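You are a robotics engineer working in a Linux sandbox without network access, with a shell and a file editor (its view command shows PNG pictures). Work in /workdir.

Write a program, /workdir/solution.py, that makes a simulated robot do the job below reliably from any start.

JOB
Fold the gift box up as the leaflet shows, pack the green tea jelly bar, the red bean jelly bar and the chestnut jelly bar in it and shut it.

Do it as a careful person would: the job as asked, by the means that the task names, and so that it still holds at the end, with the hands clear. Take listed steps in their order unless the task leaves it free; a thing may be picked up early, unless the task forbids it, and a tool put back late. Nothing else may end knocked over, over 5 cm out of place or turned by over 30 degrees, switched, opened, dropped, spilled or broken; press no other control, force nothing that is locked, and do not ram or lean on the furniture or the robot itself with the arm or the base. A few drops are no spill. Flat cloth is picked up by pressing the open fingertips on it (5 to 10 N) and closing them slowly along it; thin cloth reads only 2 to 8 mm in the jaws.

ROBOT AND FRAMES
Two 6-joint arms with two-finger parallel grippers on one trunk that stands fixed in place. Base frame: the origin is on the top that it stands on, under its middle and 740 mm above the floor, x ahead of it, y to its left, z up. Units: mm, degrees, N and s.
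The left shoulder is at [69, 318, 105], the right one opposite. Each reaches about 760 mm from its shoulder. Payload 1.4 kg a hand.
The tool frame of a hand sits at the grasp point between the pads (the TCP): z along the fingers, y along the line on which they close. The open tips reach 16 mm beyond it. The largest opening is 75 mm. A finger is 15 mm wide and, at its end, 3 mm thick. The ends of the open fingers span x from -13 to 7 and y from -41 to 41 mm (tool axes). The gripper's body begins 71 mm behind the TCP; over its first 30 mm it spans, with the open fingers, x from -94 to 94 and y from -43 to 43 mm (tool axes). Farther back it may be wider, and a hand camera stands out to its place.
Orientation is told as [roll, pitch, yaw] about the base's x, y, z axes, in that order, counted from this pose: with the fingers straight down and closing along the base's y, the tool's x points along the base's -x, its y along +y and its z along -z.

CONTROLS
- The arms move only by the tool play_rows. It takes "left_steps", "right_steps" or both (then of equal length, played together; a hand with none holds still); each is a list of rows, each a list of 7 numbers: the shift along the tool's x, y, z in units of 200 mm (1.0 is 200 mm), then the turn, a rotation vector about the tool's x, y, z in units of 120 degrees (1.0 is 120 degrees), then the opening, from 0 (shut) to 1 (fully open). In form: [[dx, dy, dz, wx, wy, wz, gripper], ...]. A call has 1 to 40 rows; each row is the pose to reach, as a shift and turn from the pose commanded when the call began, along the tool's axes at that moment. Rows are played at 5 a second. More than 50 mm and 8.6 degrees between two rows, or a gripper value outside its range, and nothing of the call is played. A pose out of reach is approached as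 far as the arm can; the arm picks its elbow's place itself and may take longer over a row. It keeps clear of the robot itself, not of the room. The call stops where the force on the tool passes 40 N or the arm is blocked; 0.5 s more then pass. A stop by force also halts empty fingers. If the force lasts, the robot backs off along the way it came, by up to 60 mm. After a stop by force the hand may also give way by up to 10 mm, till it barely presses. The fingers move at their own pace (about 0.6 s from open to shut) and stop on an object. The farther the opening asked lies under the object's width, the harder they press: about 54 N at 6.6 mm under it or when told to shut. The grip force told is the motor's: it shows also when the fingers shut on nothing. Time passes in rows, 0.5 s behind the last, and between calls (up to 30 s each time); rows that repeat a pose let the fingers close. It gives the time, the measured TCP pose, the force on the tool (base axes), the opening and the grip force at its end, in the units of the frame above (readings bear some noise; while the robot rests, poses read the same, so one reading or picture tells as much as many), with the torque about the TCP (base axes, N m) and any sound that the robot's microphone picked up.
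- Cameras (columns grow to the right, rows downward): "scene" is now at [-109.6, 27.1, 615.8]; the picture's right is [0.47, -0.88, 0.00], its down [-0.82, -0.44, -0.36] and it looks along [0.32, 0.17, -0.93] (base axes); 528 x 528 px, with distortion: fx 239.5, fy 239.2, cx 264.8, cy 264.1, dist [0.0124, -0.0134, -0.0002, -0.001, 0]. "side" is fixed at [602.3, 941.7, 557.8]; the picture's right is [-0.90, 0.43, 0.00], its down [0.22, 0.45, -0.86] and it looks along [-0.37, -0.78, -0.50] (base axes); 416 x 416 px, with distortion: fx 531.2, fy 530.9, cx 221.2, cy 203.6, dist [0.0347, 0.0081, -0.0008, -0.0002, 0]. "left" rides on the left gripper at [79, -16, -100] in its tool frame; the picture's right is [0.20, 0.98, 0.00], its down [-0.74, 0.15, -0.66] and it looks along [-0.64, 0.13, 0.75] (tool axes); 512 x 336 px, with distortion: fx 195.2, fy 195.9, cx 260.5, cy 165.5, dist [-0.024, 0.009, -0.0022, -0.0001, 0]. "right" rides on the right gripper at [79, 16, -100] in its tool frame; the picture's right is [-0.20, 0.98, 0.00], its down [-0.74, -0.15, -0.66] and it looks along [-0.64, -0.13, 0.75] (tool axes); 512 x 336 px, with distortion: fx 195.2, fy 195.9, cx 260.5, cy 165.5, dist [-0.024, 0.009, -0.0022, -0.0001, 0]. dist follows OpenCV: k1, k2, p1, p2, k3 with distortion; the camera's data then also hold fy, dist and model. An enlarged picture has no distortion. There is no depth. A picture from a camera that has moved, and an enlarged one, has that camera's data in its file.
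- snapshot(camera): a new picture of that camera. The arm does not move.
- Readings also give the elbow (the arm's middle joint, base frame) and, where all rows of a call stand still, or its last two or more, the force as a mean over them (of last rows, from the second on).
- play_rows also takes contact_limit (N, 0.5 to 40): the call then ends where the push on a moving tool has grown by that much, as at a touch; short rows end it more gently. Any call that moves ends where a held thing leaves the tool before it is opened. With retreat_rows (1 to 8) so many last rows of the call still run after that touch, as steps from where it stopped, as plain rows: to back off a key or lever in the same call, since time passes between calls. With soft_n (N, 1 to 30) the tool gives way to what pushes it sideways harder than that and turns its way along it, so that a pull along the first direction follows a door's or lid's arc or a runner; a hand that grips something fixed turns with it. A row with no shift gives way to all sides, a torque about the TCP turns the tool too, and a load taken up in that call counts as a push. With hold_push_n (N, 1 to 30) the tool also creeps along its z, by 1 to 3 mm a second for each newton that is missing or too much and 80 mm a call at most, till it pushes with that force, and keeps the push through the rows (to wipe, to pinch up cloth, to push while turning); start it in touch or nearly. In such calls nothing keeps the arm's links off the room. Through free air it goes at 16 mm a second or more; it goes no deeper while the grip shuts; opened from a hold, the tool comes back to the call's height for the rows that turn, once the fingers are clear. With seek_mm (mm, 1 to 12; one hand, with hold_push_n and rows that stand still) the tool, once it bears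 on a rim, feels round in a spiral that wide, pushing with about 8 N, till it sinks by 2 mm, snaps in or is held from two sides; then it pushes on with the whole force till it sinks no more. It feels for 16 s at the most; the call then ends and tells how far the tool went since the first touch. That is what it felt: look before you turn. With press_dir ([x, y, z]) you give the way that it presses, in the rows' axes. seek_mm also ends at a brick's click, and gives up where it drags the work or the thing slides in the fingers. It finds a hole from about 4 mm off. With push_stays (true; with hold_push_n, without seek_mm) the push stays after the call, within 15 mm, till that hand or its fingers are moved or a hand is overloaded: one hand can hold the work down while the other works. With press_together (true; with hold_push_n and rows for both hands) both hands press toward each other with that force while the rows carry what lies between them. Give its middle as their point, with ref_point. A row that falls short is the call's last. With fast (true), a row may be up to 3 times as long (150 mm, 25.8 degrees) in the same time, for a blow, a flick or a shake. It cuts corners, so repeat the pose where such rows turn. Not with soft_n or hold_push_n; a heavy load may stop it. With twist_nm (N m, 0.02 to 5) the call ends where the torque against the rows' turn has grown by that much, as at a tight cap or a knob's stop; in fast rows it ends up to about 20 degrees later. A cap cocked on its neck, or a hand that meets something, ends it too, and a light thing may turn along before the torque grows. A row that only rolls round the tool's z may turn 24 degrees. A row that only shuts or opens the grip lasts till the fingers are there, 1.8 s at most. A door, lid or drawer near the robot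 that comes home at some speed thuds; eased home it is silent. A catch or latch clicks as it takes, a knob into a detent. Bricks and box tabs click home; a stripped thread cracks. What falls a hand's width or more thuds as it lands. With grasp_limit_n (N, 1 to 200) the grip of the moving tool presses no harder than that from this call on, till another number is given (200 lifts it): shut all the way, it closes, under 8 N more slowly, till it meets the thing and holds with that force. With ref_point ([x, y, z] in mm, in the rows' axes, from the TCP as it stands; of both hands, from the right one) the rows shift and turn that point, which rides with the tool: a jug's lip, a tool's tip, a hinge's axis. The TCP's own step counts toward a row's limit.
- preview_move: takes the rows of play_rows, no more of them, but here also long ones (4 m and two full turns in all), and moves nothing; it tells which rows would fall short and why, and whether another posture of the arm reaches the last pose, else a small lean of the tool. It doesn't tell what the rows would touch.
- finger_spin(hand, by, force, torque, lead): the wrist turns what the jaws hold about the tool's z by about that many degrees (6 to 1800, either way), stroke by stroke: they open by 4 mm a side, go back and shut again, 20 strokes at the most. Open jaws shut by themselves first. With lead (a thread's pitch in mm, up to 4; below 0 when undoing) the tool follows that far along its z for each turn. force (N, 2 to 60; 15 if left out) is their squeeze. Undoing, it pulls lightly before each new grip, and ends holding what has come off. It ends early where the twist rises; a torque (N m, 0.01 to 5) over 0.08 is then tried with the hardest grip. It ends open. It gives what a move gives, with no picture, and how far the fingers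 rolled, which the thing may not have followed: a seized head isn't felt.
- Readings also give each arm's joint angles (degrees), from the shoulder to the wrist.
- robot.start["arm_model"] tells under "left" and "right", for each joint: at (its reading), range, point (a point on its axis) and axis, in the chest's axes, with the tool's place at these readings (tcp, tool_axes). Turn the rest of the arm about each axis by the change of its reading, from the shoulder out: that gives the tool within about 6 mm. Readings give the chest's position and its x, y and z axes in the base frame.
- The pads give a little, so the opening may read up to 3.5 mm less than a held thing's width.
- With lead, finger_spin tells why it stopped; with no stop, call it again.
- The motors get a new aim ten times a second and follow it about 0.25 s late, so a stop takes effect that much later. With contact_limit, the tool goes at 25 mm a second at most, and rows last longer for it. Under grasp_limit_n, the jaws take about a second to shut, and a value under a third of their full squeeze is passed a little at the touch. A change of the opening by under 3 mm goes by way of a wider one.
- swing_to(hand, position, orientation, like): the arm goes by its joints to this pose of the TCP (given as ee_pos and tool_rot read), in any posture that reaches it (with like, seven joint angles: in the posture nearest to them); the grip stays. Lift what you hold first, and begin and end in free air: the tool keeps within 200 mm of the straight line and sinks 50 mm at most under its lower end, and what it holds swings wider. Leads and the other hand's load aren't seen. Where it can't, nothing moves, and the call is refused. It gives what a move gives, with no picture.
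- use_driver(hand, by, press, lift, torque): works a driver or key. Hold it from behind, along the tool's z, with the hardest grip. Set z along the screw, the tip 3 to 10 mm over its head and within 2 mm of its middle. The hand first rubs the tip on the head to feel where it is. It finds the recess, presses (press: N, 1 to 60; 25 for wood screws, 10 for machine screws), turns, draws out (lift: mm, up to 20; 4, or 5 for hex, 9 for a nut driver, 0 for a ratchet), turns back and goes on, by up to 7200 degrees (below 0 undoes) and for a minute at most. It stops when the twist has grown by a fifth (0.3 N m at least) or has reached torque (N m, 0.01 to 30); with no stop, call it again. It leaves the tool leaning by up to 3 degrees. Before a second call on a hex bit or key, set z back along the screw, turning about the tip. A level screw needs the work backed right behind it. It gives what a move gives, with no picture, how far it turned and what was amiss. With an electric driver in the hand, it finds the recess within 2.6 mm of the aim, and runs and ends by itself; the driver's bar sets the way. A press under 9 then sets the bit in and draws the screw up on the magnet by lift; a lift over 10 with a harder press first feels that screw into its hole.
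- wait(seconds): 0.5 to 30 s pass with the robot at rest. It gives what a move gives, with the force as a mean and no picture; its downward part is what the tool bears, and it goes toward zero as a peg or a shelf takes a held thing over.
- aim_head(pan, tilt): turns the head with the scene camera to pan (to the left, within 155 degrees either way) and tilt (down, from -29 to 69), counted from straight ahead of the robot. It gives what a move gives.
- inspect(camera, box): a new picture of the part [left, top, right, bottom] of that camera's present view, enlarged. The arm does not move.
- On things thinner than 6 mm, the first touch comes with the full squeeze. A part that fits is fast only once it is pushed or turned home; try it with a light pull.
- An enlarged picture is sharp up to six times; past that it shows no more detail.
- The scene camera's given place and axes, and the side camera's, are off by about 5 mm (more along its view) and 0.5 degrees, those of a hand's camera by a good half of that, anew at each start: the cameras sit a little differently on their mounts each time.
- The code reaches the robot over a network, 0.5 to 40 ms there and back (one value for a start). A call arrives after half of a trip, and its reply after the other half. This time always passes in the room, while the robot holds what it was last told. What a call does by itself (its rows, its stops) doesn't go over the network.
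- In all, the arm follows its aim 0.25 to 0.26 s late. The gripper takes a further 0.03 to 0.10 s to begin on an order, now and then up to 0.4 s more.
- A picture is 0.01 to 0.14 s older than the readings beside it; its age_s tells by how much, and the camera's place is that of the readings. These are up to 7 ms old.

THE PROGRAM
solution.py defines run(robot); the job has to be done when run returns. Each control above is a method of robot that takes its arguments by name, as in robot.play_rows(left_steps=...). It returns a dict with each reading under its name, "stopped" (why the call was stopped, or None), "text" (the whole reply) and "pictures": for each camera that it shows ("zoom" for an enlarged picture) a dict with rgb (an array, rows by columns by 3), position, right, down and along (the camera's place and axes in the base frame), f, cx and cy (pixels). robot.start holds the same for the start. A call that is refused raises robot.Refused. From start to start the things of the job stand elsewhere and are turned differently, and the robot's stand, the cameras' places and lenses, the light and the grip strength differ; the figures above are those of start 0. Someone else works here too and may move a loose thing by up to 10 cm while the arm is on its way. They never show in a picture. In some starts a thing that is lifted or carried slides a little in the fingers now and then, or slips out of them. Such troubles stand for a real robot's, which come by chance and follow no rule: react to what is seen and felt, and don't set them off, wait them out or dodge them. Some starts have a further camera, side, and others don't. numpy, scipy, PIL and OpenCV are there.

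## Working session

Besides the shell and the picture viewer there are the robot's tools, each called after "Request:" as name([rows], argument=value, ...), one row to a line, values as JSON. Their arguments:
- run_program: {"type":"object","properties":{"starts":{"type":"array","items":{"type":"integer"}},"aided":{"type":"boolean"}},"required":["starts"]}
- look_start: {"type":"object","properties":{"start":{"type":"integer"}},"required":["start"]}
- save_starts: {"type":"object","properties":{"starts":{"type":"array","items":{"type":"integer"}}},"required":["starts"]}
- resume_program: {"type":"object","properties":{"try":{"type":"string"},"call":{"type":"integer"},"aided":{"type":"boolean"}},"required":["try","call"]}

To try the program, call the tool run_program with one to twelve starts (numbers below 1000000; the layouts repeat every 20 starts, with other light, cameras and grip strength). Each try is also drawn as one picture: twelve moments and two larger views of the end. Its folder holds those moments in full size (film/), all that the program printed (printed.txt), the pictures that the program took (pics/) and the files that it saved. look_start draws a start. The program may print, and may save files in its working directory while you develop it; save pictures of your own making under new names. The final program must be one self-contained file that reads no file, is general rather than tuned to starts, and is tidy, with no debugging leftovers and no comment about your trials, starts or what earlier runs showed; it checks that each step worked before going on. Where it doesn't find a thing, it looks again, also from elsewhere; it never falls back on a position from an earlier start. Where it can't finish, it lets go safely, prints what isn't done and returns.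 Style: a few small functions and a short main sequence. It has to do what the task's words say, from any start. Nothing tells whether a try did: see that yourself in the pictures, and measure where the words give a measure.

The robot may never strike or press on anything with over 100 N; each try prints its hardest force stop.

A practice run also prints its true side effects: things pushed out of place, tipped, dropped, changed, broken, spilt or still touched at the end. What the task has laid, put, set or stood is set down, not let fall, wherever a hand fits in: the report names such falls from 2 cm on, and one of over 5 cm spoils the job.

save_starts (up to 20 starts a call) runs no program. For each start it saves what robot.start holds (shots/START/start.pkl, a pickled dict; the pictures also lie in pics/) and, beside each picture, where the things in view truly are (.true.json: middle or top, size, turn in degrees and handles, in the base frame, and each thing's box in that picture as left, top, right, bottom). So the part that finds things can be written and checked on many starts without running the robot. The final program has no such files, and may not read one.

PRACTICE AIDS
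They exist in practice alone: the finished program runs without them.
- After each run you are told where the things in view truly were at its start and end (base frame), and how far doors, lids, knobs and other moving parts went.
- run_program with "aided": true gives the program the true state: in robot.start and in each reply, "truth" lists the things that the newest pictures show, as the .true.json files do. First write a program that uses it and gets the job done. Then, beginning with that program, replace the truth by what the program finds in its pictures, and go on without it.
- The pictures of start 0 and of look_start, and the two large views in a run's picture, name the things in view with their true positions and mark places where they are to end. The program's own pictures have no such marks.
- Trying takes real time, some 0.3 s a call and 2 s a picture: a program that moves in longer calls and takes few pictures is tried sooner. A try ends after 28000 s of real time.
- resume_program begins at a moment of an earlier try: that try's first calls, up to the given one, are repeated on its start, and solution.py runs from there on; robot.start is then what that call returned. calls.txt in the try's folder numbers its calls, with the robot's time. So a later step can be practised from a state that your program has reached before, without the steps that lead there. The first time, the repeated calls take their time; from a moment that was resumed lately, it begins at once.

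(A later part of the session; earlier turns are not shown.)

```bash
cd /workdir && ls && wc -l src/*.py sol.py solution.py && cat mk.sh
```

```text
__pycache__
boxm.py
cal0.pkl
chk.py
dev.py
dry.py
dry2.py
dryhook.py
dv.py
exp1.py
fit.py
fit0.pkl
fit60.pkl
grip.py
kin.py
lib.py
mk.sh
mv.py
pics
runs
shots
sol.py
solution.py
src
start0
steps.py
t1.py
t10.py
t11.py
t12.py
t13.py
t14.py
t15.py
t16.py
t17.py
t2.py
t20.py
t21.py
t22.py
t23.py
t24.py
t25.py
t26.py
t27.py
t28.py
t29.py
t3.py
t30.py
t31.py
t32.py
t33.py
t34.py
t35.py
t36.py
t37.py
t38.py
t4.py
t40.py
t41.py
t42.py
t43.py
t44.py
t45.py
t46.py
t47.py
t48.py
t49.py
t5.py
t6.py
t7.py
t8.py
t9.py
tail.py
tmp
viz.py
   295 src/a_core.py
   281 src/b_card.py
   156 src/c_job.py
   263 src/d_walls.py
   181 src/e_bars.py
   135 src/f_lid.py
    75 src/g_run.py
  1386 sol.py
  1407 solution.py
  4179 total
#!/bin/sh
cd /workdir; cat src/*.py > sol.py
```

```bash
cd /workdir && cat src/a_core.py src/c_job.py
```

```text
"""Fold the gift box, pack the three jelly bars and shut the lid.

Lengths are in mm, angles in degrees, forces in N. Poses at the box are given in its own
frame: X toward the lid, Y toward the hand that works, z up from the table.
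"""
import re
from contextlib import suppress
from dataclasses import dataclass, field, replace
from itertools import product

import cv2
import numpy as np
from scipy.ndimage import gaussian_filter, gaussian_filter1d
from scipy.spatial.transform import Rotation

LEFT, RIGHT = HANDS = 'left', 'right'
SIDE = {LEFT: 1, RIGHT: -1}
OTHER = {LEFT: RIGHT, RIGHT: LEFT}
JOINTS = [0, 1, 3, 4, 5, 6]
STIFFNESS = np.array([80, 80, 80, 10, 10, 10]) * 1000.0
WRIST_STOP = 81
FINGERTIP = np.array([-3.0, 0, 16])


class Trouble(Exception):
    """A step did not work."""


# ---------------------------------------------------------------- geometry

def vec(*values):
    return np.array(values, float)


def cos_sin(angle):
    return np.cos(np.radians(angle)), np.sin(np.radians(angle))


def turn(vector):
    return Rotation.from_rotvec(np.asarray(vector, float), degrees=True).as_matrix()


def turn_of(matrix):
    return Rotation.from_matrix(matrix).as_rotvec(degrees=True)


def unit(vectors):
    return vectors / (np.linalg.norm(vectors, axis=-1, keepdims=True) + 1e-9)


def wrap(angle):
    return (angle + 180) % 360 - 180


def ramp(at, knots):
    """A function that interpolates its arguments, one for each knot, at the given place."""
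    return lambda *values: np.interp(at, knots, values)


@dataclass
class Way:
    """A waypoint: where a fingertip is, how the tool lies, the opening and the push.

    pad 0 means the point between the tips, +1 and -1 the tip of one finger.
    """
    point: np.ndarray
    axes: np.ndarray
    width: float = 0
    force: np.ndarray = field(default_factory=lambda: np.zeros(3))
    pad: float = 0

    @property
    def tip(self):
        return self.axes @ (FINGERTIP + vec(0, self.pad * self.width / 2, 0))

    def toward(self, other, share):
        def mix(a, b):
            return a + (b - a) * share
        axes = self.axes @ turn(turn_of(self.axes.T @ other.axes) * share)
        return Way(mix(self.point, other.point), axes, mix(self.width, other.width),
                   mix(self.force, other.force), mix(self.pad, other.pad))

    def moved(self, shift=(0, 0, 0)):
        """The same without its push, shifted."""
        return replace(self, point=self.point + shift, force=np.zeros(3))

    def drawn(self, distance):
        return self.moved(-distance * self.axes[:, 2])

    def opened(self, width):
        """The same with the fingers opened about their middle."""
        middle = self.point - self.tip + self.axes @ FINGERTIP
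        return Way(middle, self.axes, width)


class Frame:
    """A place on the table, in which waypoints are given mirrored for the two hands."""

    def __init__(self, x, y, yaw):
        self.x, self.y, self.yaw = x, y, yaw
        self.origin, self.axes = vec(x, y, 0), turn([0, 0, yaw])

    def along(self, hand, x, y, z):
        return self.axes @ vec(x, SIDE[hand] * y, z)

    def at(self, hand, x, y, z):
        return self.origin + self.along(hand, x, y, z)

    def way(self, hand, place, lean=(0, 0), camera=90, width=0, force=(0, 0, 0), pad=0, pitch=0):
        """lean tips the wrist toward X and Y; camera is the bearing of the tool's camera side."""
        side = SIDE[hand]
        axes = (turn([0, -pitch, 0]) @ turn([-side * lean[1], lean[0], 0])
                @ turn([0, 0, side * camera]) @ np.diag([1.0, -1, -1]))
        return Way(self.at(hand, *place), self.axes @ axes, width, self.along(hand, *force), side * pad)


# ---------------------------------------------------------------- arms

class Arm:
    """Kinematics of one arm, with the errors of its readings (joints and place) and of its camera mount."""

    def __init__(self, start, hand):
        model, chest = start['arm_model'][hand], np.array(start['chest position'])
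        self.zero = np.array(model['at'])[JOINTS]
        self.limits = np.array(model['range'])[JOINTS]
        self.joint_axes = unit(np.array(model['axis'])[JOINTS])
        self.joint_points = np.array(model['point'])[JOINTS] + chest
        self.tcp = np.array(model['tcp']) + chest
        self.tool = Rotation.from_matrix(np.array(model['tool_axes']).T).as_matrix()
        self.offsets, self.shift, self.mount = np.zeros(6), np.zeros(3), np.zeros(6)

    def forward(self, joints):
        """TCP, tool axes and Jacobian (shift, then turn, per radian)."""
        axes, shift, lines = np.eye(3), np.zeros(3), []
        steps = turn(self.joint_axes * (joints - self.zero)[:, None])
        for axis, point, step in zip(self.joint_axes, self.joint_points, steps):
            lines.append((axes @ axis, axes @ point + shift))
            axes, shift = axes @ step, shift + axes @ (point - step @ point)
        tcp = axes @ self.tcp + shift
        directions, points = np.array(lines).transpose(1, 0, 2)
        return tcp, axes @ self.tool, np.vstack([np.cross(directions, tcp - points).T, directions.T])

    def inverse(self, tcp, axes, joints):
        for _ in range(60):
            now, now_axes, jacobian = self.forward(joints)
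            error = np.r_[tcp - now, 200 * np.radians(turn_of(axes @ now_axes.T))]
            if np.linalg.norm(error) < 0.05:
                break
            jacobian[3:] *= 200
            step = np.degrees(np.linalg.solve(jacobian.T @ jacobian + 25 * np.eye(6), jacobian.T @ error))
            joints = joints + step * min(1, 20 / np.abs(step).max())
        return joints

    def posture(self, way):
        """The joint angles at a waypoint, wherever the arm is now."""
        x, y, _ = way.point - self.joint_points[0]
        return wrap(self.inverse(way.point - way.tip, way.axes, vec(-np.degrees(np.arctan2(y, x)), 10, 110, 55, 90, 0)))

    def room(self, way):
        """How far the arm at a waypoint is from its joints' limits and its camera from its own foot."""
        joints, camera = self.posture(way), way.point + way.axes @ vec(88, 0, -128)
        slack = np.r_[joints - self.limits[:, 0], self.limits[:, 1] - joints, 163 - joints[2]]
        return min(2 * slack.min(), np.linalg.norm((camera - self.joint_points[0])[:2]) - 100)

    def true_joints(self, tcp, axes, joints):
        """The joint angles at which the arm truly is when it gives these readings."""
        return self.inverse(tcp + self.shift, axes, joints) + self.offsets

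    def command(self, way, joints):
        """The joint angles at a waypoint, and the pose to command for the soft arm to rest there with its push.

        Where the wrist would meet its stop, the tool leans less.
        """
        for _ in range(6):
            joints = self.inverse(way.point - way.tip, way.axes, joints)
            jacobian, excess = self.forward(joints)[2], joints[3] - min(self.offsets[3], 0) - WRIST_STOP
            if excess < 0.3:
                break
            way = replace(way, axes=turn(-0.7 * excess * jacobian[3:, 3]) @ way.axes)
        torque = jacobian.T @ np.r_[way.force, np.cross(way.tip, way.force)]
        tcp, axes, _ = self.forward(joints + np.degrees(torque / STIFFNESS) - self.offsets)
        return joints, (tcp - self.shift, axes)


class Rig:
    """Both arms, moved through waypoints."""

    def __init__(self, robot):
        self.robot, self.reading, self.clicks, self.carrying = robot, dict(robot.start), 0, False
        self.arms = {hand: Arm(robot.start, hand) for hand in HANDS}
        self.ways = {hand: Way(None, None, self.width(hand)) for hand in HANDS}
        self.commands = {}
        self.settle()

    def call(self, control, **arguments):
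        try:
            reply = getattr(self.robot, control)(**arguments)
        except self.robot.Refused as refusal:
            raise Trouble(str(refusal)) from refusal
        self.reading.update(reply)
        self.clicks += sum(line.count('click') for line in reply['text'].splitlines() if 'heard' in line)
        return reply

    def width(self, hand):
        return self.reading[hand + '_gripper_width']

    def read_pose(self, hand):
        """TCP, tool axes and joint angles as they are read."""
        axes = Rotation.from_euler('xyz', self.reading[hand + '_tool_rot'], degrees=True).as_matrix()
        return (np.array(self.reading[hand + '_ee_pos']), axes @ np.diag([-1.0, 1, -1]),
                np.array(self.reading[hand + '_joint angles'])[JOINTS])

    def joints(self, hand):
        return self.arms[hand].true_joints(*self.read_pose(hand))

    def where(self, hand):
        """The waypoint at which the hand truly is."""
        tcp, axes, _ = self.arms[hand].forward(self.joints(hand))
        return Way(tcp + axes @ FINGERTIP, axes, self.ways[hand].width)

    def settle(self):
        """Take the measured poses as the commanded ones, as the robot does after a stop."""
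        for hand in HANDS:
            self.commands[hand], self.ways[hand] = self.read_pose(hand)[:2], self.where(hand)

    def leg(self, hand, start, goal, count):
        """So many rows from a row to a waypoint. A row is a waypoint, its joint angles and the pose to command."""
        rows = [start]
        for share in np.linspace(0, 1, count + 1)[1:]:
            way = start[0].toward(goal, share)
            rows.append((way, *self.arms[hand].command(way, rows[-1][1])))
        return rows

    def spread(self, paths, step):
        """Cut the paths into rows that the robot takes, in time with each other."""
        def size(one, two):
            (way, _, (tcp, axes)), (goal, _, (end, end_axes)) = one, two
            length = np.linalg.norm(goal.point - way.point) + 2 * np.linalg.norm(goal.force - way.force)
            return max(length / step, abs(goal.width - way.width) / step,
                       np.linalg.norm(end - tcp) / 42, np.linalg.norm(turn_of(axes.T @ end_axes)) / 7.3)

        rows = {hand: [(self.ways[hand], self.joints(hand), self.commands[hand])] for hand in paths}
        for index in range(max(map(len, paths.values()))):
            count = 1
            for _ in range(4):
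                legs = {hand: self.leg(hand, rows[hand][-1], path[min(index, len(path) - 1)], count)
                        for hand, path in paths.items()}
                longest = max(size(*pair) for leg in legs.values() for pair in zip(leg, leg[1:]))
                if longest < (1.15 if count > 1 else 1):
                    break
                count = int(np.ceil(count * longest))
            for hand in paths:
                rows[hand] += legs[hand][1:]
        return {hand: [(way, pose) for way, _, pose in some[1:]] for hand, some in rows.items()}

    def play(self, rows, **options):
        """Play as many of the rows as one call takes; returns how many that were and the reply."""
        steps = {}
        for hand in rows:
            tcp, axes = self.commands[hand]
            steps[hand] = np.array([[*axes.T @ (point - tcp) / 200, *turn_of(axes.T @ tool) / 120, way.width / 75]
                                    for way, (point, tool) in rows[hand][:40]])
        far = np.any([np.linalg.norm(step[:, 3:6], axis=1) > 0.9 for step in steps.values()], axis=0)
        count = far.argmax() if far.any() else len(far)
        reply = self.call('play_rows', **{hand + '_steps': steps[hand][:count].tolist() for hand in rows}, **options)
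        for hand in rows:
            self.ways[hand], self.commands[hand] = rows[hand][count - 1]
        return count, reply

    def move(self, paths, step=40, rest=0, **options):
        """Move through the waypoints of one or both hands, by so many mm a row, then rest."""
        rows = {hand: some + some[-1:] * rest for hand, some in self.spread(paths, step).items()}
        while any(rows.values()):
            count, reply = self.play(rows, **options)
            if reply['stopped'] or 'out of reach' in reply['text']:
                goals = {hand: [way for way, _ in some] for hand, some in rows.items()}
                kept = {hand: [way] for hand, way in self.ways.items() if hand not in rows}
                self.settle()
                if 'left the tool' not in (reply['stopped'] or '') or self.carrying:
                    raise Trouble(reply['stopped'] or 'a pose was out of reach')
                row = int(re.search(r'row (\d+)', reply['stopped']).group(1))
                return self.move({**kept, **{hand: ways[row - 1:] for hand, ways in goals.items()}}, step, **options)
            rows = {hand: some[count:] for hand, some in rows.items()}

    def go(self, hand, *ways, **options):
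        self.move({hand: ways}, **options)

    def swing(self, hand, goal):
        """Waypoints along which the joints turn evenly to the goal, while the height changes evenly too."""
        arm, ways = self.arms[hand], []
        heights = np.linspace(self.ways[hand].point[2], goal.point[2], 7)
        for joints, height in list(zip(np.linspace(self.joints(hand), arm.posture(goal), 7), heights))[1:]:
            tcp, axes, _ = arm.forward(joints)
            ways.append(Way(vec(*(tcp + axes @ FINGERTIP)[:2], height), axes, goal.width))
        return ways


# ---------------------------------------------------------------- the work place

LEVEL = np.eye(3), np.zeros(3), np.zeros(3)


class Bench(Rig):
    """The robot with what it knows about the box and the table."""

    def __init__(self, robot):
        super().__init__(robot)
        self.box, self.angles, self.edge, self.tray = Frame(190, 0, 180), dict.fromkeys(PANELS, 0), None, None
        self.levelling, self.packed = LEVEL, {}
        self.call('aim_head', pan=0, tilt=69)
        self.overview = self.call('snapshot', camera='scene')['pictures']['scene']

    def way(self, hand, *place, **pose):
        return self.box.way(hand, place, **pose)

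    def zoom(self, middle, half):
        """An enlarged picture from the head of the square of that half width around a point."""
        whole = View(self.overview)
        size = half * self.overview['f'] / ((middle - whole.eye) @ whole.axes[:, 2])
        spot = np.clip(whole.pixels(middle), size, vec(*whole.rgb.shape[1::-1]) - size)
        reply = self.call('inspect', camera='scene', box=[int(v) for v in (*spot - size, *spot + size)])
        return View(reply['pictures']['zoom']).correct(*self.levelling)

    def hand_picture(self, hand):
        return self.call('snapshot', camera=hand)['pictures'][hand], self.read_pose(hand)

    def look(self, expected=(), hands=()):
        """Measure the box's place and its creases with the head and these hands, searching wider if need be.

        Creases that were worked on may have come to the expected angles, have sprung back or have stayed.
        """
        worked = [name for name in expected if not name.endswith(('rim', 'lining'))]
        guesses = [{name: angle + share * (expected[name] - angle) if name in expected else angle
                    for name, angle in self.angles.items()} for share in (1, 0.58, 0)[:3 if expected else 1]]
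        sides = [hand_view(self.arms[hand], *self.hand_picture(hand), shading=1, grain=0.7) for hand in hands]
        for half, doubt, count in ((270, (5, 10, 10), 2000), (400, (18, 65, 65), 30000)):
            views = self.zoom(self.box.origin + vec(0, 0, 30), half), *sides
            fits = max((fit_card(views, self.box, angles, worked, doubt, count) for angles in guesses),
                       key=lambda fits: sum(fit.full_score() for fit in fits))
            if np.mean([fit.quality for fit in fits]) > 0.6:
                self.box, self.angles = fits[0].found_frame(), fits[0].angles(fits[0].state)
                return
        raise Trouble('the box is not to be seen')

    def aside(self, *hands):
        """Take free hands up and out to their own sides: straight, or else by turning the joints."""
        goals = {hand: Frame(0, 0, 0).way(hand, (295, 245, 98), lean=(0, 24), camera=160) for hand in hands}
        try:
            self.move({hand: [(way := self.ways[hand]).moved((0, 0, max(0, 85 - way.point[2]))), goal.opened(way.width), goal]
                       for hand, goal in goals.items()}, rest=1)
        except Trouble:
            self.move({hand: self.swing(hand, goal) for hand, goal in goals.items()}, rest=1)


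def clear_view(bench):
    with suppress(Trouble):
        bench.move({hand: [Frame(0, 0, 0).way(hand, (350, 330, 105), camera=180)] for hand in HANDS})


def find_card(bench):
    """Find the flat card and the table's front edge, and level the head camera's view on the card."""
    clear_view(bench)
    bench.levelling = LEVEL
    for half in (430, 520):
        view = bench.zoom(bench.box.origin, half)
        fit = CardFit(view, bench.box, {}, bench.box.origin, (0.01, 0.01, 24, 60, 150, 0.01))
        rough = search_pose([fit], 60000).found_frame()
        fit = CardFit(bench.zoom(rough.at(LEFT, 50, 0, 0), 270), rough, {}, rough.origin, (0.7, 0.7, 3, 8, 8, 7))
        if refine([search_pose([fit], 2000)]).quality > 0.6:
            break
    else:
        raise Trouble('the flat card is not to be seen')
    bench.box = fit.found_frame()
    middle = rough.origin + fit.state[3:6]
    bench.levelling = bench.box.axes @ (turn(fit.state[:3]) @ rough.axes).T, middle, bench.box.origin - middle
    xs, ys = np.meshgrid(np.arange(200.0, 480), np.arange(-200.0, 200, 5))
    bright = sample(view.tone, view.correct(*bench.levelling).pixels(np.dstack([xs, ys, 0 * xs])))[..., 1]
    bench.edge = np.median(xs[0, gaussian_filter1d(bright, 2, axis=1, order=1).argmin(axis=1)])


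def find_tray(bench):
    """The middle of the red tray, from two pictures in which the arm hides different parts of the table."""
    xs, ys = np.meshgrid(np.arange(-50, bench.edge, 2), np.arange(-400.0, 680, 2))
    mask = np.zeros(xs.shape, np.uint8)
    for place in ((350, 330, 105), (290, 20, 105)):
        bench.go(LEFT, Frame(0, 0, 0).way(LEFT, place, camera=180))
        view = bench.zoom(vec(130, 250, 0), 520)
        pixels = view.pixels(np.dstack([xs, ys, 0 * xs + 8]))
        red, green, blue = cv2.split(np.log(sample(view.rgb, pixels).astype(np.float32) + 8))
        mask |= (red - green > 0.5) & (red - green > 2.2 * (green - blue)) & view.inside(pixels)
    mask = cv2.morphologyEx(cv2.morphologyEx(mask, cv2.MORPH_OPEN, np.ones((2, 2))), cv2.MORPH_CLOSE, np.ones((35, 35)))
    count, patches, sizes, _ = cv2.connectedComponentsWithStats(mask)
    if count < 2:
        raise Trouble('the tray is not to be seen')
    patch = patches == 1 + sizes[1:, cv2.CC_STAT_AREA].argmax()
    bench.tray = vec(*cv2.minAreaRect(np.float32([xs[patch], ys[patch]]).T.copy())[0], 0)


def hand_view(arm, picture, pose, shading=0, grain=1):
    """A picture from a hand's camera, with the camera put where it truly is."""
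    view, (tcp, axes, _), (true_tcp, true_axes, _) = View(picture, shading, grain), pose, arm.forward(arm.true_joints(*pose))
    view.correct(turn(axes @ arm.mount[:3]), view.eye, axes @ arm.mount[3:])
    return view.correct(true_axes @ axes.T, tcp, true_tcp - tcp)


def error_effect(arm, pose, eye):
    """The true TCP, and how the arm's 15 errors turn and shift its camera about it."""
    tcp, axes, jacobian = arm.forward(arm.true_joints(*pose))
    effect = np.zeros((6, 15))
    effect[:3, :6], effect[3:, :6], effect[3:, 6:9] = jacobian[3:], np.radians(jacobian[:3]), np.eye(3)
    effect[:3, 9:12], effect[3:, 9:12], effect[3:, 12:] = axes, np.radians(np.cross(axes.T, tcp - eye)).T, axes
    return tcp, effect


def fit_errors(arm, card, sights):
    """Give the arm the errors that best explain where the card shows; returns how many pictures agree."""
    errors, prior = np.zeros(15), np.diag(vec(*[0.8] * 3, *[4] * 3, *[18] * 3, *[0.4] * 3, *[3.5] * 3) ** -2)
    arm.offsets, arm.shift, arm.mount = np.split(errors, [6, 9])
    for turn_doubt, shift_doubt, count in ((5, 14, 5000), (2.5, 7, 1500), (1, 3, 500)):
        terms, doubt = [], np.repeat([turn_doubt, shift_doubt], 3)
        for picture, pose in sights:
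            view = hand_view(arm, picture, pose)
            tcp, effect = error_effect(arm, pose, view.eye)
            fit = refine([search_pose([CardFit(view, card, {}, tcp, doubt)], count)])
            seen = np.linalg.inv(fit.information - np.diag(0.99 / doubt ** 2))
            weight = np.linalg.inv(seen + np.diag(vec(0.2, 0.2, 0.2, 0.7, 0.7, 0.7) ** 2))
            if fit.quality > 0.55:
                terms.append((effect, effect @ errors - seen @ fit.information @ fit.state, weight))
        trust = np.ones(len(terms))
        for _ in range(8 if terms else 0):
            errors = np.linalg.solve(prior + sum(t * e.T @ w @ e for t, (e, _, w) in zip(trust, terms)),
                                     sum(t * e.T @ w @ x for t, (e, x, w) in zip(trust, terms)))
            trust = 1 / (1 + vec(*[(x - e @ errors) @ w @ (x - e @ errors) for e, x, w in terms]) / 15)
        arm.offsets, arm.shift, arm.mount = np.split(errors, [6, 9])
    return (trust > 0.35).sum()


def calibrate(bench, hand):
    """Look at the flat card from several poses and work out the arm's errors."""
    over, sights = Frame(230, np.clip(0.6 * bench.box.y, -55, 55), 0), []
    for *place, lean, camera in ((10, 100, 80, (10, 45), 180), (-20, 40, 80, (10, 25), 180),
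                                 (0, 70, 120, (-30, 45), 180), (10, -20, 80, (-35, 0), 140),
                                 (60, -20, 120, (-35, 45), 35), (10, 80, 85, (-30, 25), 35),
                                 (10, 40, 80, (10, 0), 35), (10, 80, 90, (0, 20), 100)):
        bench.go(hand, over.way(hand, place, lean, camera), rest=2)
        sights.append(bench.hand_picture(hand))
    bench.aside(hand)
    agreeing = fit_errors(bench.arms[hand], bench.box, sights)
    bench.ways[hand] = bench.where(hand)
    if agreeing < 4:
        raise Trouble(f'the {hand} camera does not see the card where the head does')
```

```bash
cd /workdir && cat src/d_walls.py src/g_run.py
```

```text
# ---------------------------------------------------------------- holding and moving the box

def press_on(bench, hand, way, push):
    """Set the closed fingers down at a waypoint on the card and press."""
    bench.go(hand, way.drawn(85), way.drawn(10))
    bench.go(hand, way, replace(way, force=vec(0, 0, -push)), step=8, rest=1)


def lift_off(bench, hand):
    way = bench.ways[hand]
    bench.go(hand, way.moved(), way.moved((0, 0, 8)), step=8)
    bench.go(hand, way.drawn(85))


def let_go(bench, hand, width=30):
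    way = bench.ways[hand]
    bench.go(hand, way.opened(way.width), way.opened(width), step=15, rest=1, grasp_limit_n=200)
    bench.go(hand, way.opened(width).drawn(75))


def open_hand(bench, hand):
    """After a mishap: let go, and come up from the work as far as that goes."""
    bench.carrying = False
    with suppress(Trouble):
        way = bench.where(hand).opened(max(40, bench.width(hand)))
        bench.go(hand, way, step=15, rest=1, grasp_limit_n=200)
        bench.go(hand, way.drawn(np.clip(130 - way.point[2], 20, 85)))


def pinch_front(bench, hand, place, **pose):
    """Take the front wall between the fingers, from above."""
    way = bench.way(hand, -57, *place, width=40, **pose)
    bench.go(hand, way.drawn(70), way)
    bench.go(hand, way.opened(0), rest=2)
    return way.opened(0)


def slide(bench, hand, goal):
    """Take the box, which the hand has hold of, along the table to the goal."""
    start, way = bench.box, bench.ways[hand].moved()
    angle, ways = wrap(goal.yaw - start.yaw), [way]
    for share in np.linspace(0, 1, int(abs(angle) / 7) + 2)[1:]:
        change, middle = turn([0, 0, angle * share]), start.origin + (goal.origin - start.origin) * share
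        ways.append(Way(middle + change @ (way.point - start.origin), change @ way.axes))
    bench.go(hand, *ways, step=25, rest=1)
    bench.box = goal


def hold(bench, hand, goal):
    """Pinch the front wall, bring the box to the goal, and keep it pressed on the table."""
    pinch_front(bench, hand, (60, 22), lean=(0, 27))
    if np.linalg.norm(goal.origin - bench.box.origin) + abs(wrap(goal.yaw - bench.box.yaw)) > 8:
        slide(bench, hand, goal)
    bench.go(hand, replace(bench.ways[hand], force=vec(0, 0, -14)), step=10, rest=1)


def work_place(bench, gap, y=0):
    """The box with its lid toward the table's edge and its middle so far from it."""
    return Frame(bench.edge - gap, y, 0)


# ---------------------------------------------------------------- front wall and back wall

def front_way(bench, hand, angle, push=1):
    """The finger's straight side bears on the front wall's edge, later its tip on the wall's face."""
    (c, s), at = cos_sin(angle), ramp(angle, (0, 20, 45, 72, 110, 150))
    lean = at(18, 18, 18, 18, 16, 12)
    lean_c, lean_s = cos_sin(lean)
    x, z = (51.5 * c - 14 * lean_s, 51.5 * s - 14 * lean_c) if angle < 72 else np.multiply(at(0, 0, 0, 38, 41, 43), (c, s))
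    along, across = push * at(7, 5, 1, 0, 0, 0), push * at(3.5, 4, 4, 4, 4, 4.5)
    ahead = Frame(bench.box.x, bench.box.y, bench.box.yaw + 180)
    return ahead.way(hand, (56 + x + s + 7 * lean_c, 30, 1 + z - c - 7 * lean_s), (lean, 25), 180,
                     force=(-along * c - across * s, 0, across * c - along * s))


def drag_to_edge(bench, hand):
    """With a finger on the box's floor, drag the card till its front wall hangs over the table's edge."""
    for _ in range(5):
        lifted = front_way(bench, OTHER[hand], 0).point
        pull = vec(bench.edge + 30 - lifted[0], np.clip(bench.box.y, -50, 50) - bench.box.y, 0)
        ahead = Frame(bench.box.x, bench.box.y, bench.box.yaw + 180)
        way = ahead.way(hand, (-8, 42, 2), lean=(-12, 25), camera=70)
        if abs(pull[0]) < 7:
            return way
        press_on(bench, hand, way, 8)
        pulling = replace(way, force=vec(0, 0, -8) + 3.5 * unit(pull))
        bench.go(hand, pulling, replace(pulling, point=way.point + 1.12 * pull), step=12)
        bench.go(hand, replace(bench.ways[hand], force=vec(0, 0, -6)))
        lift_off(bench, hand)
        bench.box = Frame(bench.box.x + pull[0], bench.box.y + pull[1], bench.box.yaw)
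        bench.look()
    raise Trouble('the card does not follow the finger')


def fold_front_wall(bench):
    holder = LEFT if wrap(bench.box.yaw - 180) < 0 else RIGHT
    hand = OTHER[holder]
    press_on(bench, holder, drag_to_edge(bench, holder), 24)
    angles = [a for a in (0, 8, 16, 25, 35, 45, 58, 72) if a > bench.angles['front'] - 18]
    near = front_way(bench, hand, angles[0], push=0)
    out = near.moved(bench.box.along(hand, -14, 0, 0))
    bench.go(hand, replace(out.moved((0, 0, 45)), axes=front_way(bench, hand, 150).axes), out)
    bench.go(hand, near, *[front_way(bench, hand, a) for a in angles], step=8)
    bench.go(hand, *[front_way(bench, hand, a) for a in (85, 100, 115, 130, 140, 149)], step=10, rest=1)
    bench.call('wait', seconds=14)
    bench.go(hand, *[front_way(bench, hand, a, push=0) for a in (140, 120, 100, 80)],
             front_way(bench, hand, 80, push=0).moved(bench.box.along(hand, -12, 0, 10)), step=15)
    lift_off(bench, holder)


def turn_round(bench):
    """Turn the card by its front wall, in two grips, till the lid hangs over the table's edge."""
    goal = work_place(bench, 100)
    for _ in range(5):
        yaw = wrap(bench.box.yaw)
        if abs(yaw) < 8 and np.linalg.norm(goal.origin - bench.box.origin) < 15:
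            return
        camera, yaw = (90, 0) if -95 < yaw < 45 else (-90, -68)
        pinch_front(bench, LEFT, (-35, 22), camera=camera)
        slide(bench, LEFT, Frame(goal.x, goal.y, yaw))
        let_go(bench, LEFT)
        if yaw:
            bench.go(LEFT, *[bench.way(LEFT, -57, -35, 92, camera=c, width=30) for c in (-150, -210)])
        bench.aside(LEFT)
        bench.look()
    raise Trouble('the card does not turn')


def lid_way(bench, hand, angle, push):
    """The finger lies behind the lid, and comes down onto the back wall as the fold deepens."""
    (c, s), at = cos_sin(angle), ramp(angle, (-9, 0, 30, 60, 90, 115, 135, 150))
    reach = at(168, 168, 168, 150, 105, 65, 43, 43)
    return bench.way(hand, 56 + reach * c + 2 * s, at(68, 68, 66, 62, 58, 50, 40, 40), reach * s - 2 * c,
                     lean=(at(0, 0, 5, 15, 28, 24, 15, 10), at(60, 60, 62, 60, 45, 30, 22, 20)), camera=180,
                     force=(-push * s, 0, push * c))


def fold_back_wall(bench, hand=RIGHT):
    holder = OTHER[hand]
    press_on(bench, holder, bench.way(holder, 0, 170, 1, lean=(-3, 27), camera=197), 24)
    under = lid_way(bench, hand, -9, 0)
    bench.go(hand, under.moved(bench.box.along(hand, 0, 110, 110)), under.moved(bench.box.along(hand, 0, 60, 0)))
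    bench.go(hand, under, *[lid_way(bench, hand, a, push) for a, push in (
        (0, 1), (15, 1.2), (30, 1.2), (45, 1.2), (60, 1.2), (75, 1.4), (90, 1.6), (103, 2), (115, 2.6), (125, 3.2), (135, 4))], step=22)
    bench.go(hand, lid_way(bench, hand, 143, 5), lid_way(bench, hand, 149, 6), step=8, rest=1)
    bench.call('wait', seconds=14)
    bench.go(hand, *[lid_way(bench, hand, a, 0) for a in (135, 115, 100, 90)],
             lid_way(bench, hand, 75, 0).moved(bench.box.along(hand, 15, 0, 0)),
             bench.way(hand, 50, 185, 90, lean=(15, 40), camera=180), step=30)
    lift_off(bench, holder)


# ---------------------------------------------------------------- ears and side walls

def ear_way(bench, hand, end, angle, push=1.3):
    """The fingertip low on the far end of an ear; end is 1 for the back ear and -1 for the front one."""
    (c, s), at = cos_sin(angle), ramp(angle, (-25, 40, 95))
    lean, camera = ((-6, at(48, 52, 57)), 182) if end > 0 else ((at(-11, -11, -13), at(35, 45, 54)), at(200, 185, 180))
    return bench.way(hand, end * (58 - 42 * s + 5 * c), 93 + 42 * c + 5 * s, 14, lean=lean, camera=camera,
                     force=(-end * push * c, -push * s, 0))


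def fold_ears(bench, hand):
    """Sweep each ear of this side round, then push both on into the box with the open fingers."""
    def both(y, width, z=16, push=0):
        at = ramp(y, (60, 130))
        return bench.way(hand, 0, y, z, lean=(at(-2, -10), at(22, 35)), width=width, force=(0, -push, 0))

    def off(way, *shift):
        return way.moved(bench.box.along(hand, *shift))

    hold(bench, OTHER[hand], work_place(bench, 70))
    front, back = ear_way(bench, hand, -1, -28, 0), ear_way(bench, hand, 1, -28, 0)
    bench.go(hand, off(front, -32, 0, 80), off(front, -32, 0, 0), front)
    bench.go(hand, *[ear_way(bench, hand, -1, a) for a in (-10, 10, 30, 50, 70, 85, 95)], step=20)
    bench.go(hand, off(bench.ways[hand], 8, 65, 15), off(back, 20, 45, 10), off(back, 16, 3, 0), back)
    bench.go(hand, *[ear_way(bench, hand, 1, a) for a in (-10, 10, 30, 50, 70, 85, 98)], step=20)
    bench.go(hand, off(bench.ways[hand], 0, 70, 25), both(150, 72, z=70))
    bench.go(hand, both(142, 72), both(120, 70), both(108, 48, push=1.5), both(90, 42, push=2), step=15)
    bench.go(hand, both(74, 48, push=1.5), both(64, 60, push=1), step=10, rest=1)
    bench.call('wait', seconds=10)
    bench.go(hand, both(64, 44), both(70, 30, z=68), step=25)
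    let_go(bench, OTHER[hand])


def right_back_wall(bench, hand):
    """Push the back wall upright again by its lid."""
    bench.go(hand, bench.way(hand, 110, 175, 110, lean=(4, 58), camera=180), lid_way(bench, hand, 55, 0))
    bench.go(hand, *[lid_way(bench, hand, a, 1.2) for a in (65, 80, 90, 98)], step=20, rest=2)
    bench.go(hand, lid_way(bench, hand, 75, 0), bench.way(hand, 80, 180, 100, lean=(5, 52), camera=180))
    bench.angles['back'] = 88


def raise_way(bench, hand, angle):
    """The inner finger under the side flap."""
    (c, s), at = cos_sin(angle), ramp(angle, (1, 15, 30, 50, 75, 100))
    reach = at(96, 92, 89, 88, 88, 88)
    return bench.way(hand, at(0, 0, 0, 0, -5, -10), 96 + reach * c, 1 + reach * s,
                     lean=(at(0, 0, 0, -5, -20, -24), at(54, 54, 50, 42, 36, 34)), camera=180,
                     force=(0, -1.3 * max(s, 0.4), 1.3 * c), pad=-1)


def roll_way(bench, hand, angle):
    """The inner finger rolls the lining over the rim while the outer one backs the side wall."""
    (c, s), at = cos_sin(angle), ramp(angle, (20, 45, 90, 120, 150, 180))
    reach = at(35, 36, 38, 40, 41, 41)
    return bench.way(hand, -10, 93 - reach * s + at(5, 4, 1, -1, -2, -3), 52 + reach * c + at(1, 2, 3, 1, 0, 0),
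                     lean=(-24, at(35, 32, 22, 12, 5, 2)), camera=180, width=at(30, 52, 54, 44, 28, 7),
                     force=(0, at(-2.8, -2.2, 0, 0, 0, 0), at(-1, -2.2, -3, -1.5, 0, 0)), pad=-1)


def raise_side_flap(bench, hand):
    """The holding hand tips the box so that a finger gets under the flap and can raise it."""
    holder = OTHER[hand]
    held, pivot = bench.ways[holder], bench.box.at(holder, 0, 95.5, 0)
    tip = turn(bench.box.axes[:, 0] * -SIDE[holder] * 9)

    def under(y, z):
        return bench.way(hand, 0, y, z, lean=(0, 54), camera=180, pad=-1)

    bench.move({hand: [under(235, 60), under(228, 7)],
                holder: [held.moved(), Way(pivot + tip @ (held.point - pivot), tip @ held.axes)]}, rest=1)
    bench.go(hand, under(188, 7), step=20)
    bench.move({hand: [under(186, 12), raise_way(bench, hand, 15)], holder: [held.moved(), held]}, step=10, rest=1)
    bench.go(hand, *[raise_way(bench, hand, a) for a in (30, 45, 60, 75, 88, 100)], step=15, rest=1)
    bench.go(hand, *[roll_way(bench, hand, a) for a in (35, 50, 70, 90)], step=12)


def raise_rolled_flap(bench, hand):
    """Bring the open fingers over a flap that has sprung back, and push it upright with the outer one."""
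    way = roll_way(bench, hand, 90)
    bench.go(hand, *[way.moved(bench.box.along(hand, 0, 42, z)) for z in (50, 20)])
    bench.go(hand, way.moved(bench.box.along(hand, 0, 38, 6)), way.moved(bench.box.along(hand, 0, 15, 8)), way, step=12)


def lock_lining(bench, hand):
    """Pinch the lining to the wall, then let the eased fingers slide down on it till its tabs click into the floor."""
    def grip(z, width=0, push=0):
        return bench.way(hand, -10, 93, z, lean=(-24, 1), camera=180, width=width, force=(0, 0, -push))

    clicks = bench.clicks
    for squeeze in (4, 6, 9):
        bench.go(hand, grip(17), step=8, rest=3, grasp_limit_n=200)
        bench.go(hand, grip(17), rest=3, grasp_limit_n=squeeze)
        bench.go(hand, grip(14, push=6 + squeeze), grip(10, push=10 + squeeze), step=8, rest=2)
        bench.go(hand, grip(12, 9), grip(17, 9), step=8, rest=1, grasp_limit_n=200)
        if bench.clicks >= clicks + 2:
            return
    raise Trouble('the tabs do not click')


def fold_side_wall(bench, hand):
    hold(bench, OTHER[hand], work_place(bench, 70))
    if bench.angles['back'] < 84:
        right_back_wall(bench, hand)
    (raise_side_flap if bench.angles[f'{hand} side'] < 25 else raise_rolled_flap)(bench, hand)
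    bench.go(hand, *[roll_way(bench, hand, a) for a in (105, 120, 135, 150, 165)], step=12, rest=1)
    bench.go(hand, roll_way(bench, hand, 180), step=8)
    lock_lining(bench, hand)
    let_go(bench, hand)
    let_go(bench, OTHER[hand])


# ---------------------------------------------------------------- the job

def prepare(bench):
    """Find the things and calibrate both arms on the card, which has to lie still meanwhile."""
    find_card(bench)
    find_tray(bench)
    for hand in HANDS:
        calibrate(bench, hand)
    before = bench.box
    bench.look()
    if np.linalg.norm(bench.box.origin - before.origin) + abs(wrap(bench.box.yaw - before.yaw)) > 4:
        raise Trouble('the card has been moved')


def survey(bench, expected):
    """Look at the box with all three cameras or, failing that, with the head alone and the hands far out."""
    try:
        bench.aside(*HANDS)
        bench.look(expected, HANDS)
    except Trouble:
        clear_view(bench)
        bench.look(expected)


def see_to(bench, task, step, arguments, expected, slack=17):
    """Do a step, then look whether its creases have come to the expected angles; if not, do it again."""
    for _ in range(3):
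        troubles = []
        try:
            step(bench, *arguments)
        except Trouble as trouble:
            troubles.append(str(trouble))
            for hand in HANDS:
                open_hand(bench, hand)
        survey(bench, expected)
        troubles += [f'the {name} stands at {bench.angles[name]:.0f} degrees'
                     for name, angle in expected.items() if abs(bench.angles[name] - angle) > slack]
        if not troubles:
            return
        print(f'Trying to {task}:', '; '.join(troubles))
    raise Trouble('it has failed three times')


def square(hand, *names):
    return {f'{hand} {name}': 90 for name in names}


STEPS = [
    ('find the card and the tray', prepare, (), {}),
    ('fold the front wall', fold_front_wall, (), {'front': 88}),
    ('turn the card round', turn_round, (), {}),
    ('fold the back wall', fold_back_wall, (), {'back': 86}),
    *[(f'fold the {hand} ears', fold_ears, (hand,), square(hand, 'front ear', 'back ear')) for hand in (LEFT, RIGHT)],
    *[(f'lock the {hand} side', fold_side_wall, (hand,), square(hand, 'side', 'rim', 'lining')) for hand in (RIGHT, LEFT)],
    *[(f'pack the {name} bar', pack, (name,), {}) for name in BARS],
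    *[(f'fold the {hand} wing', fold_wing, (hand,), square(hand, 'wing')) for hand in (RIGHT, LEFT)],
    ('fold the tuck', fold_tuck, (LEFT,), {'tuck': 73, 'lid': -16}),
    ('shut the lid', shut_lid, (LEFT,), {'lid': 95}, 9),
    ('square the box up', square_up, (), {'lid': 91}, 7),
]


def run(robot):
    bench = Bench(robot)
    for index, step in enumerate(STEPS):
        try:
            see_to(bench, *step)
        except Trouble as trouble:
            for hand in HANDS:
                open_hand(bench, hand)
            print(f'Giving up ({trouble}). Not done:', ', '.join(task for task, *_ in STEPS[index:]))
            return
    print('The box is folded, packed and shut.')
```

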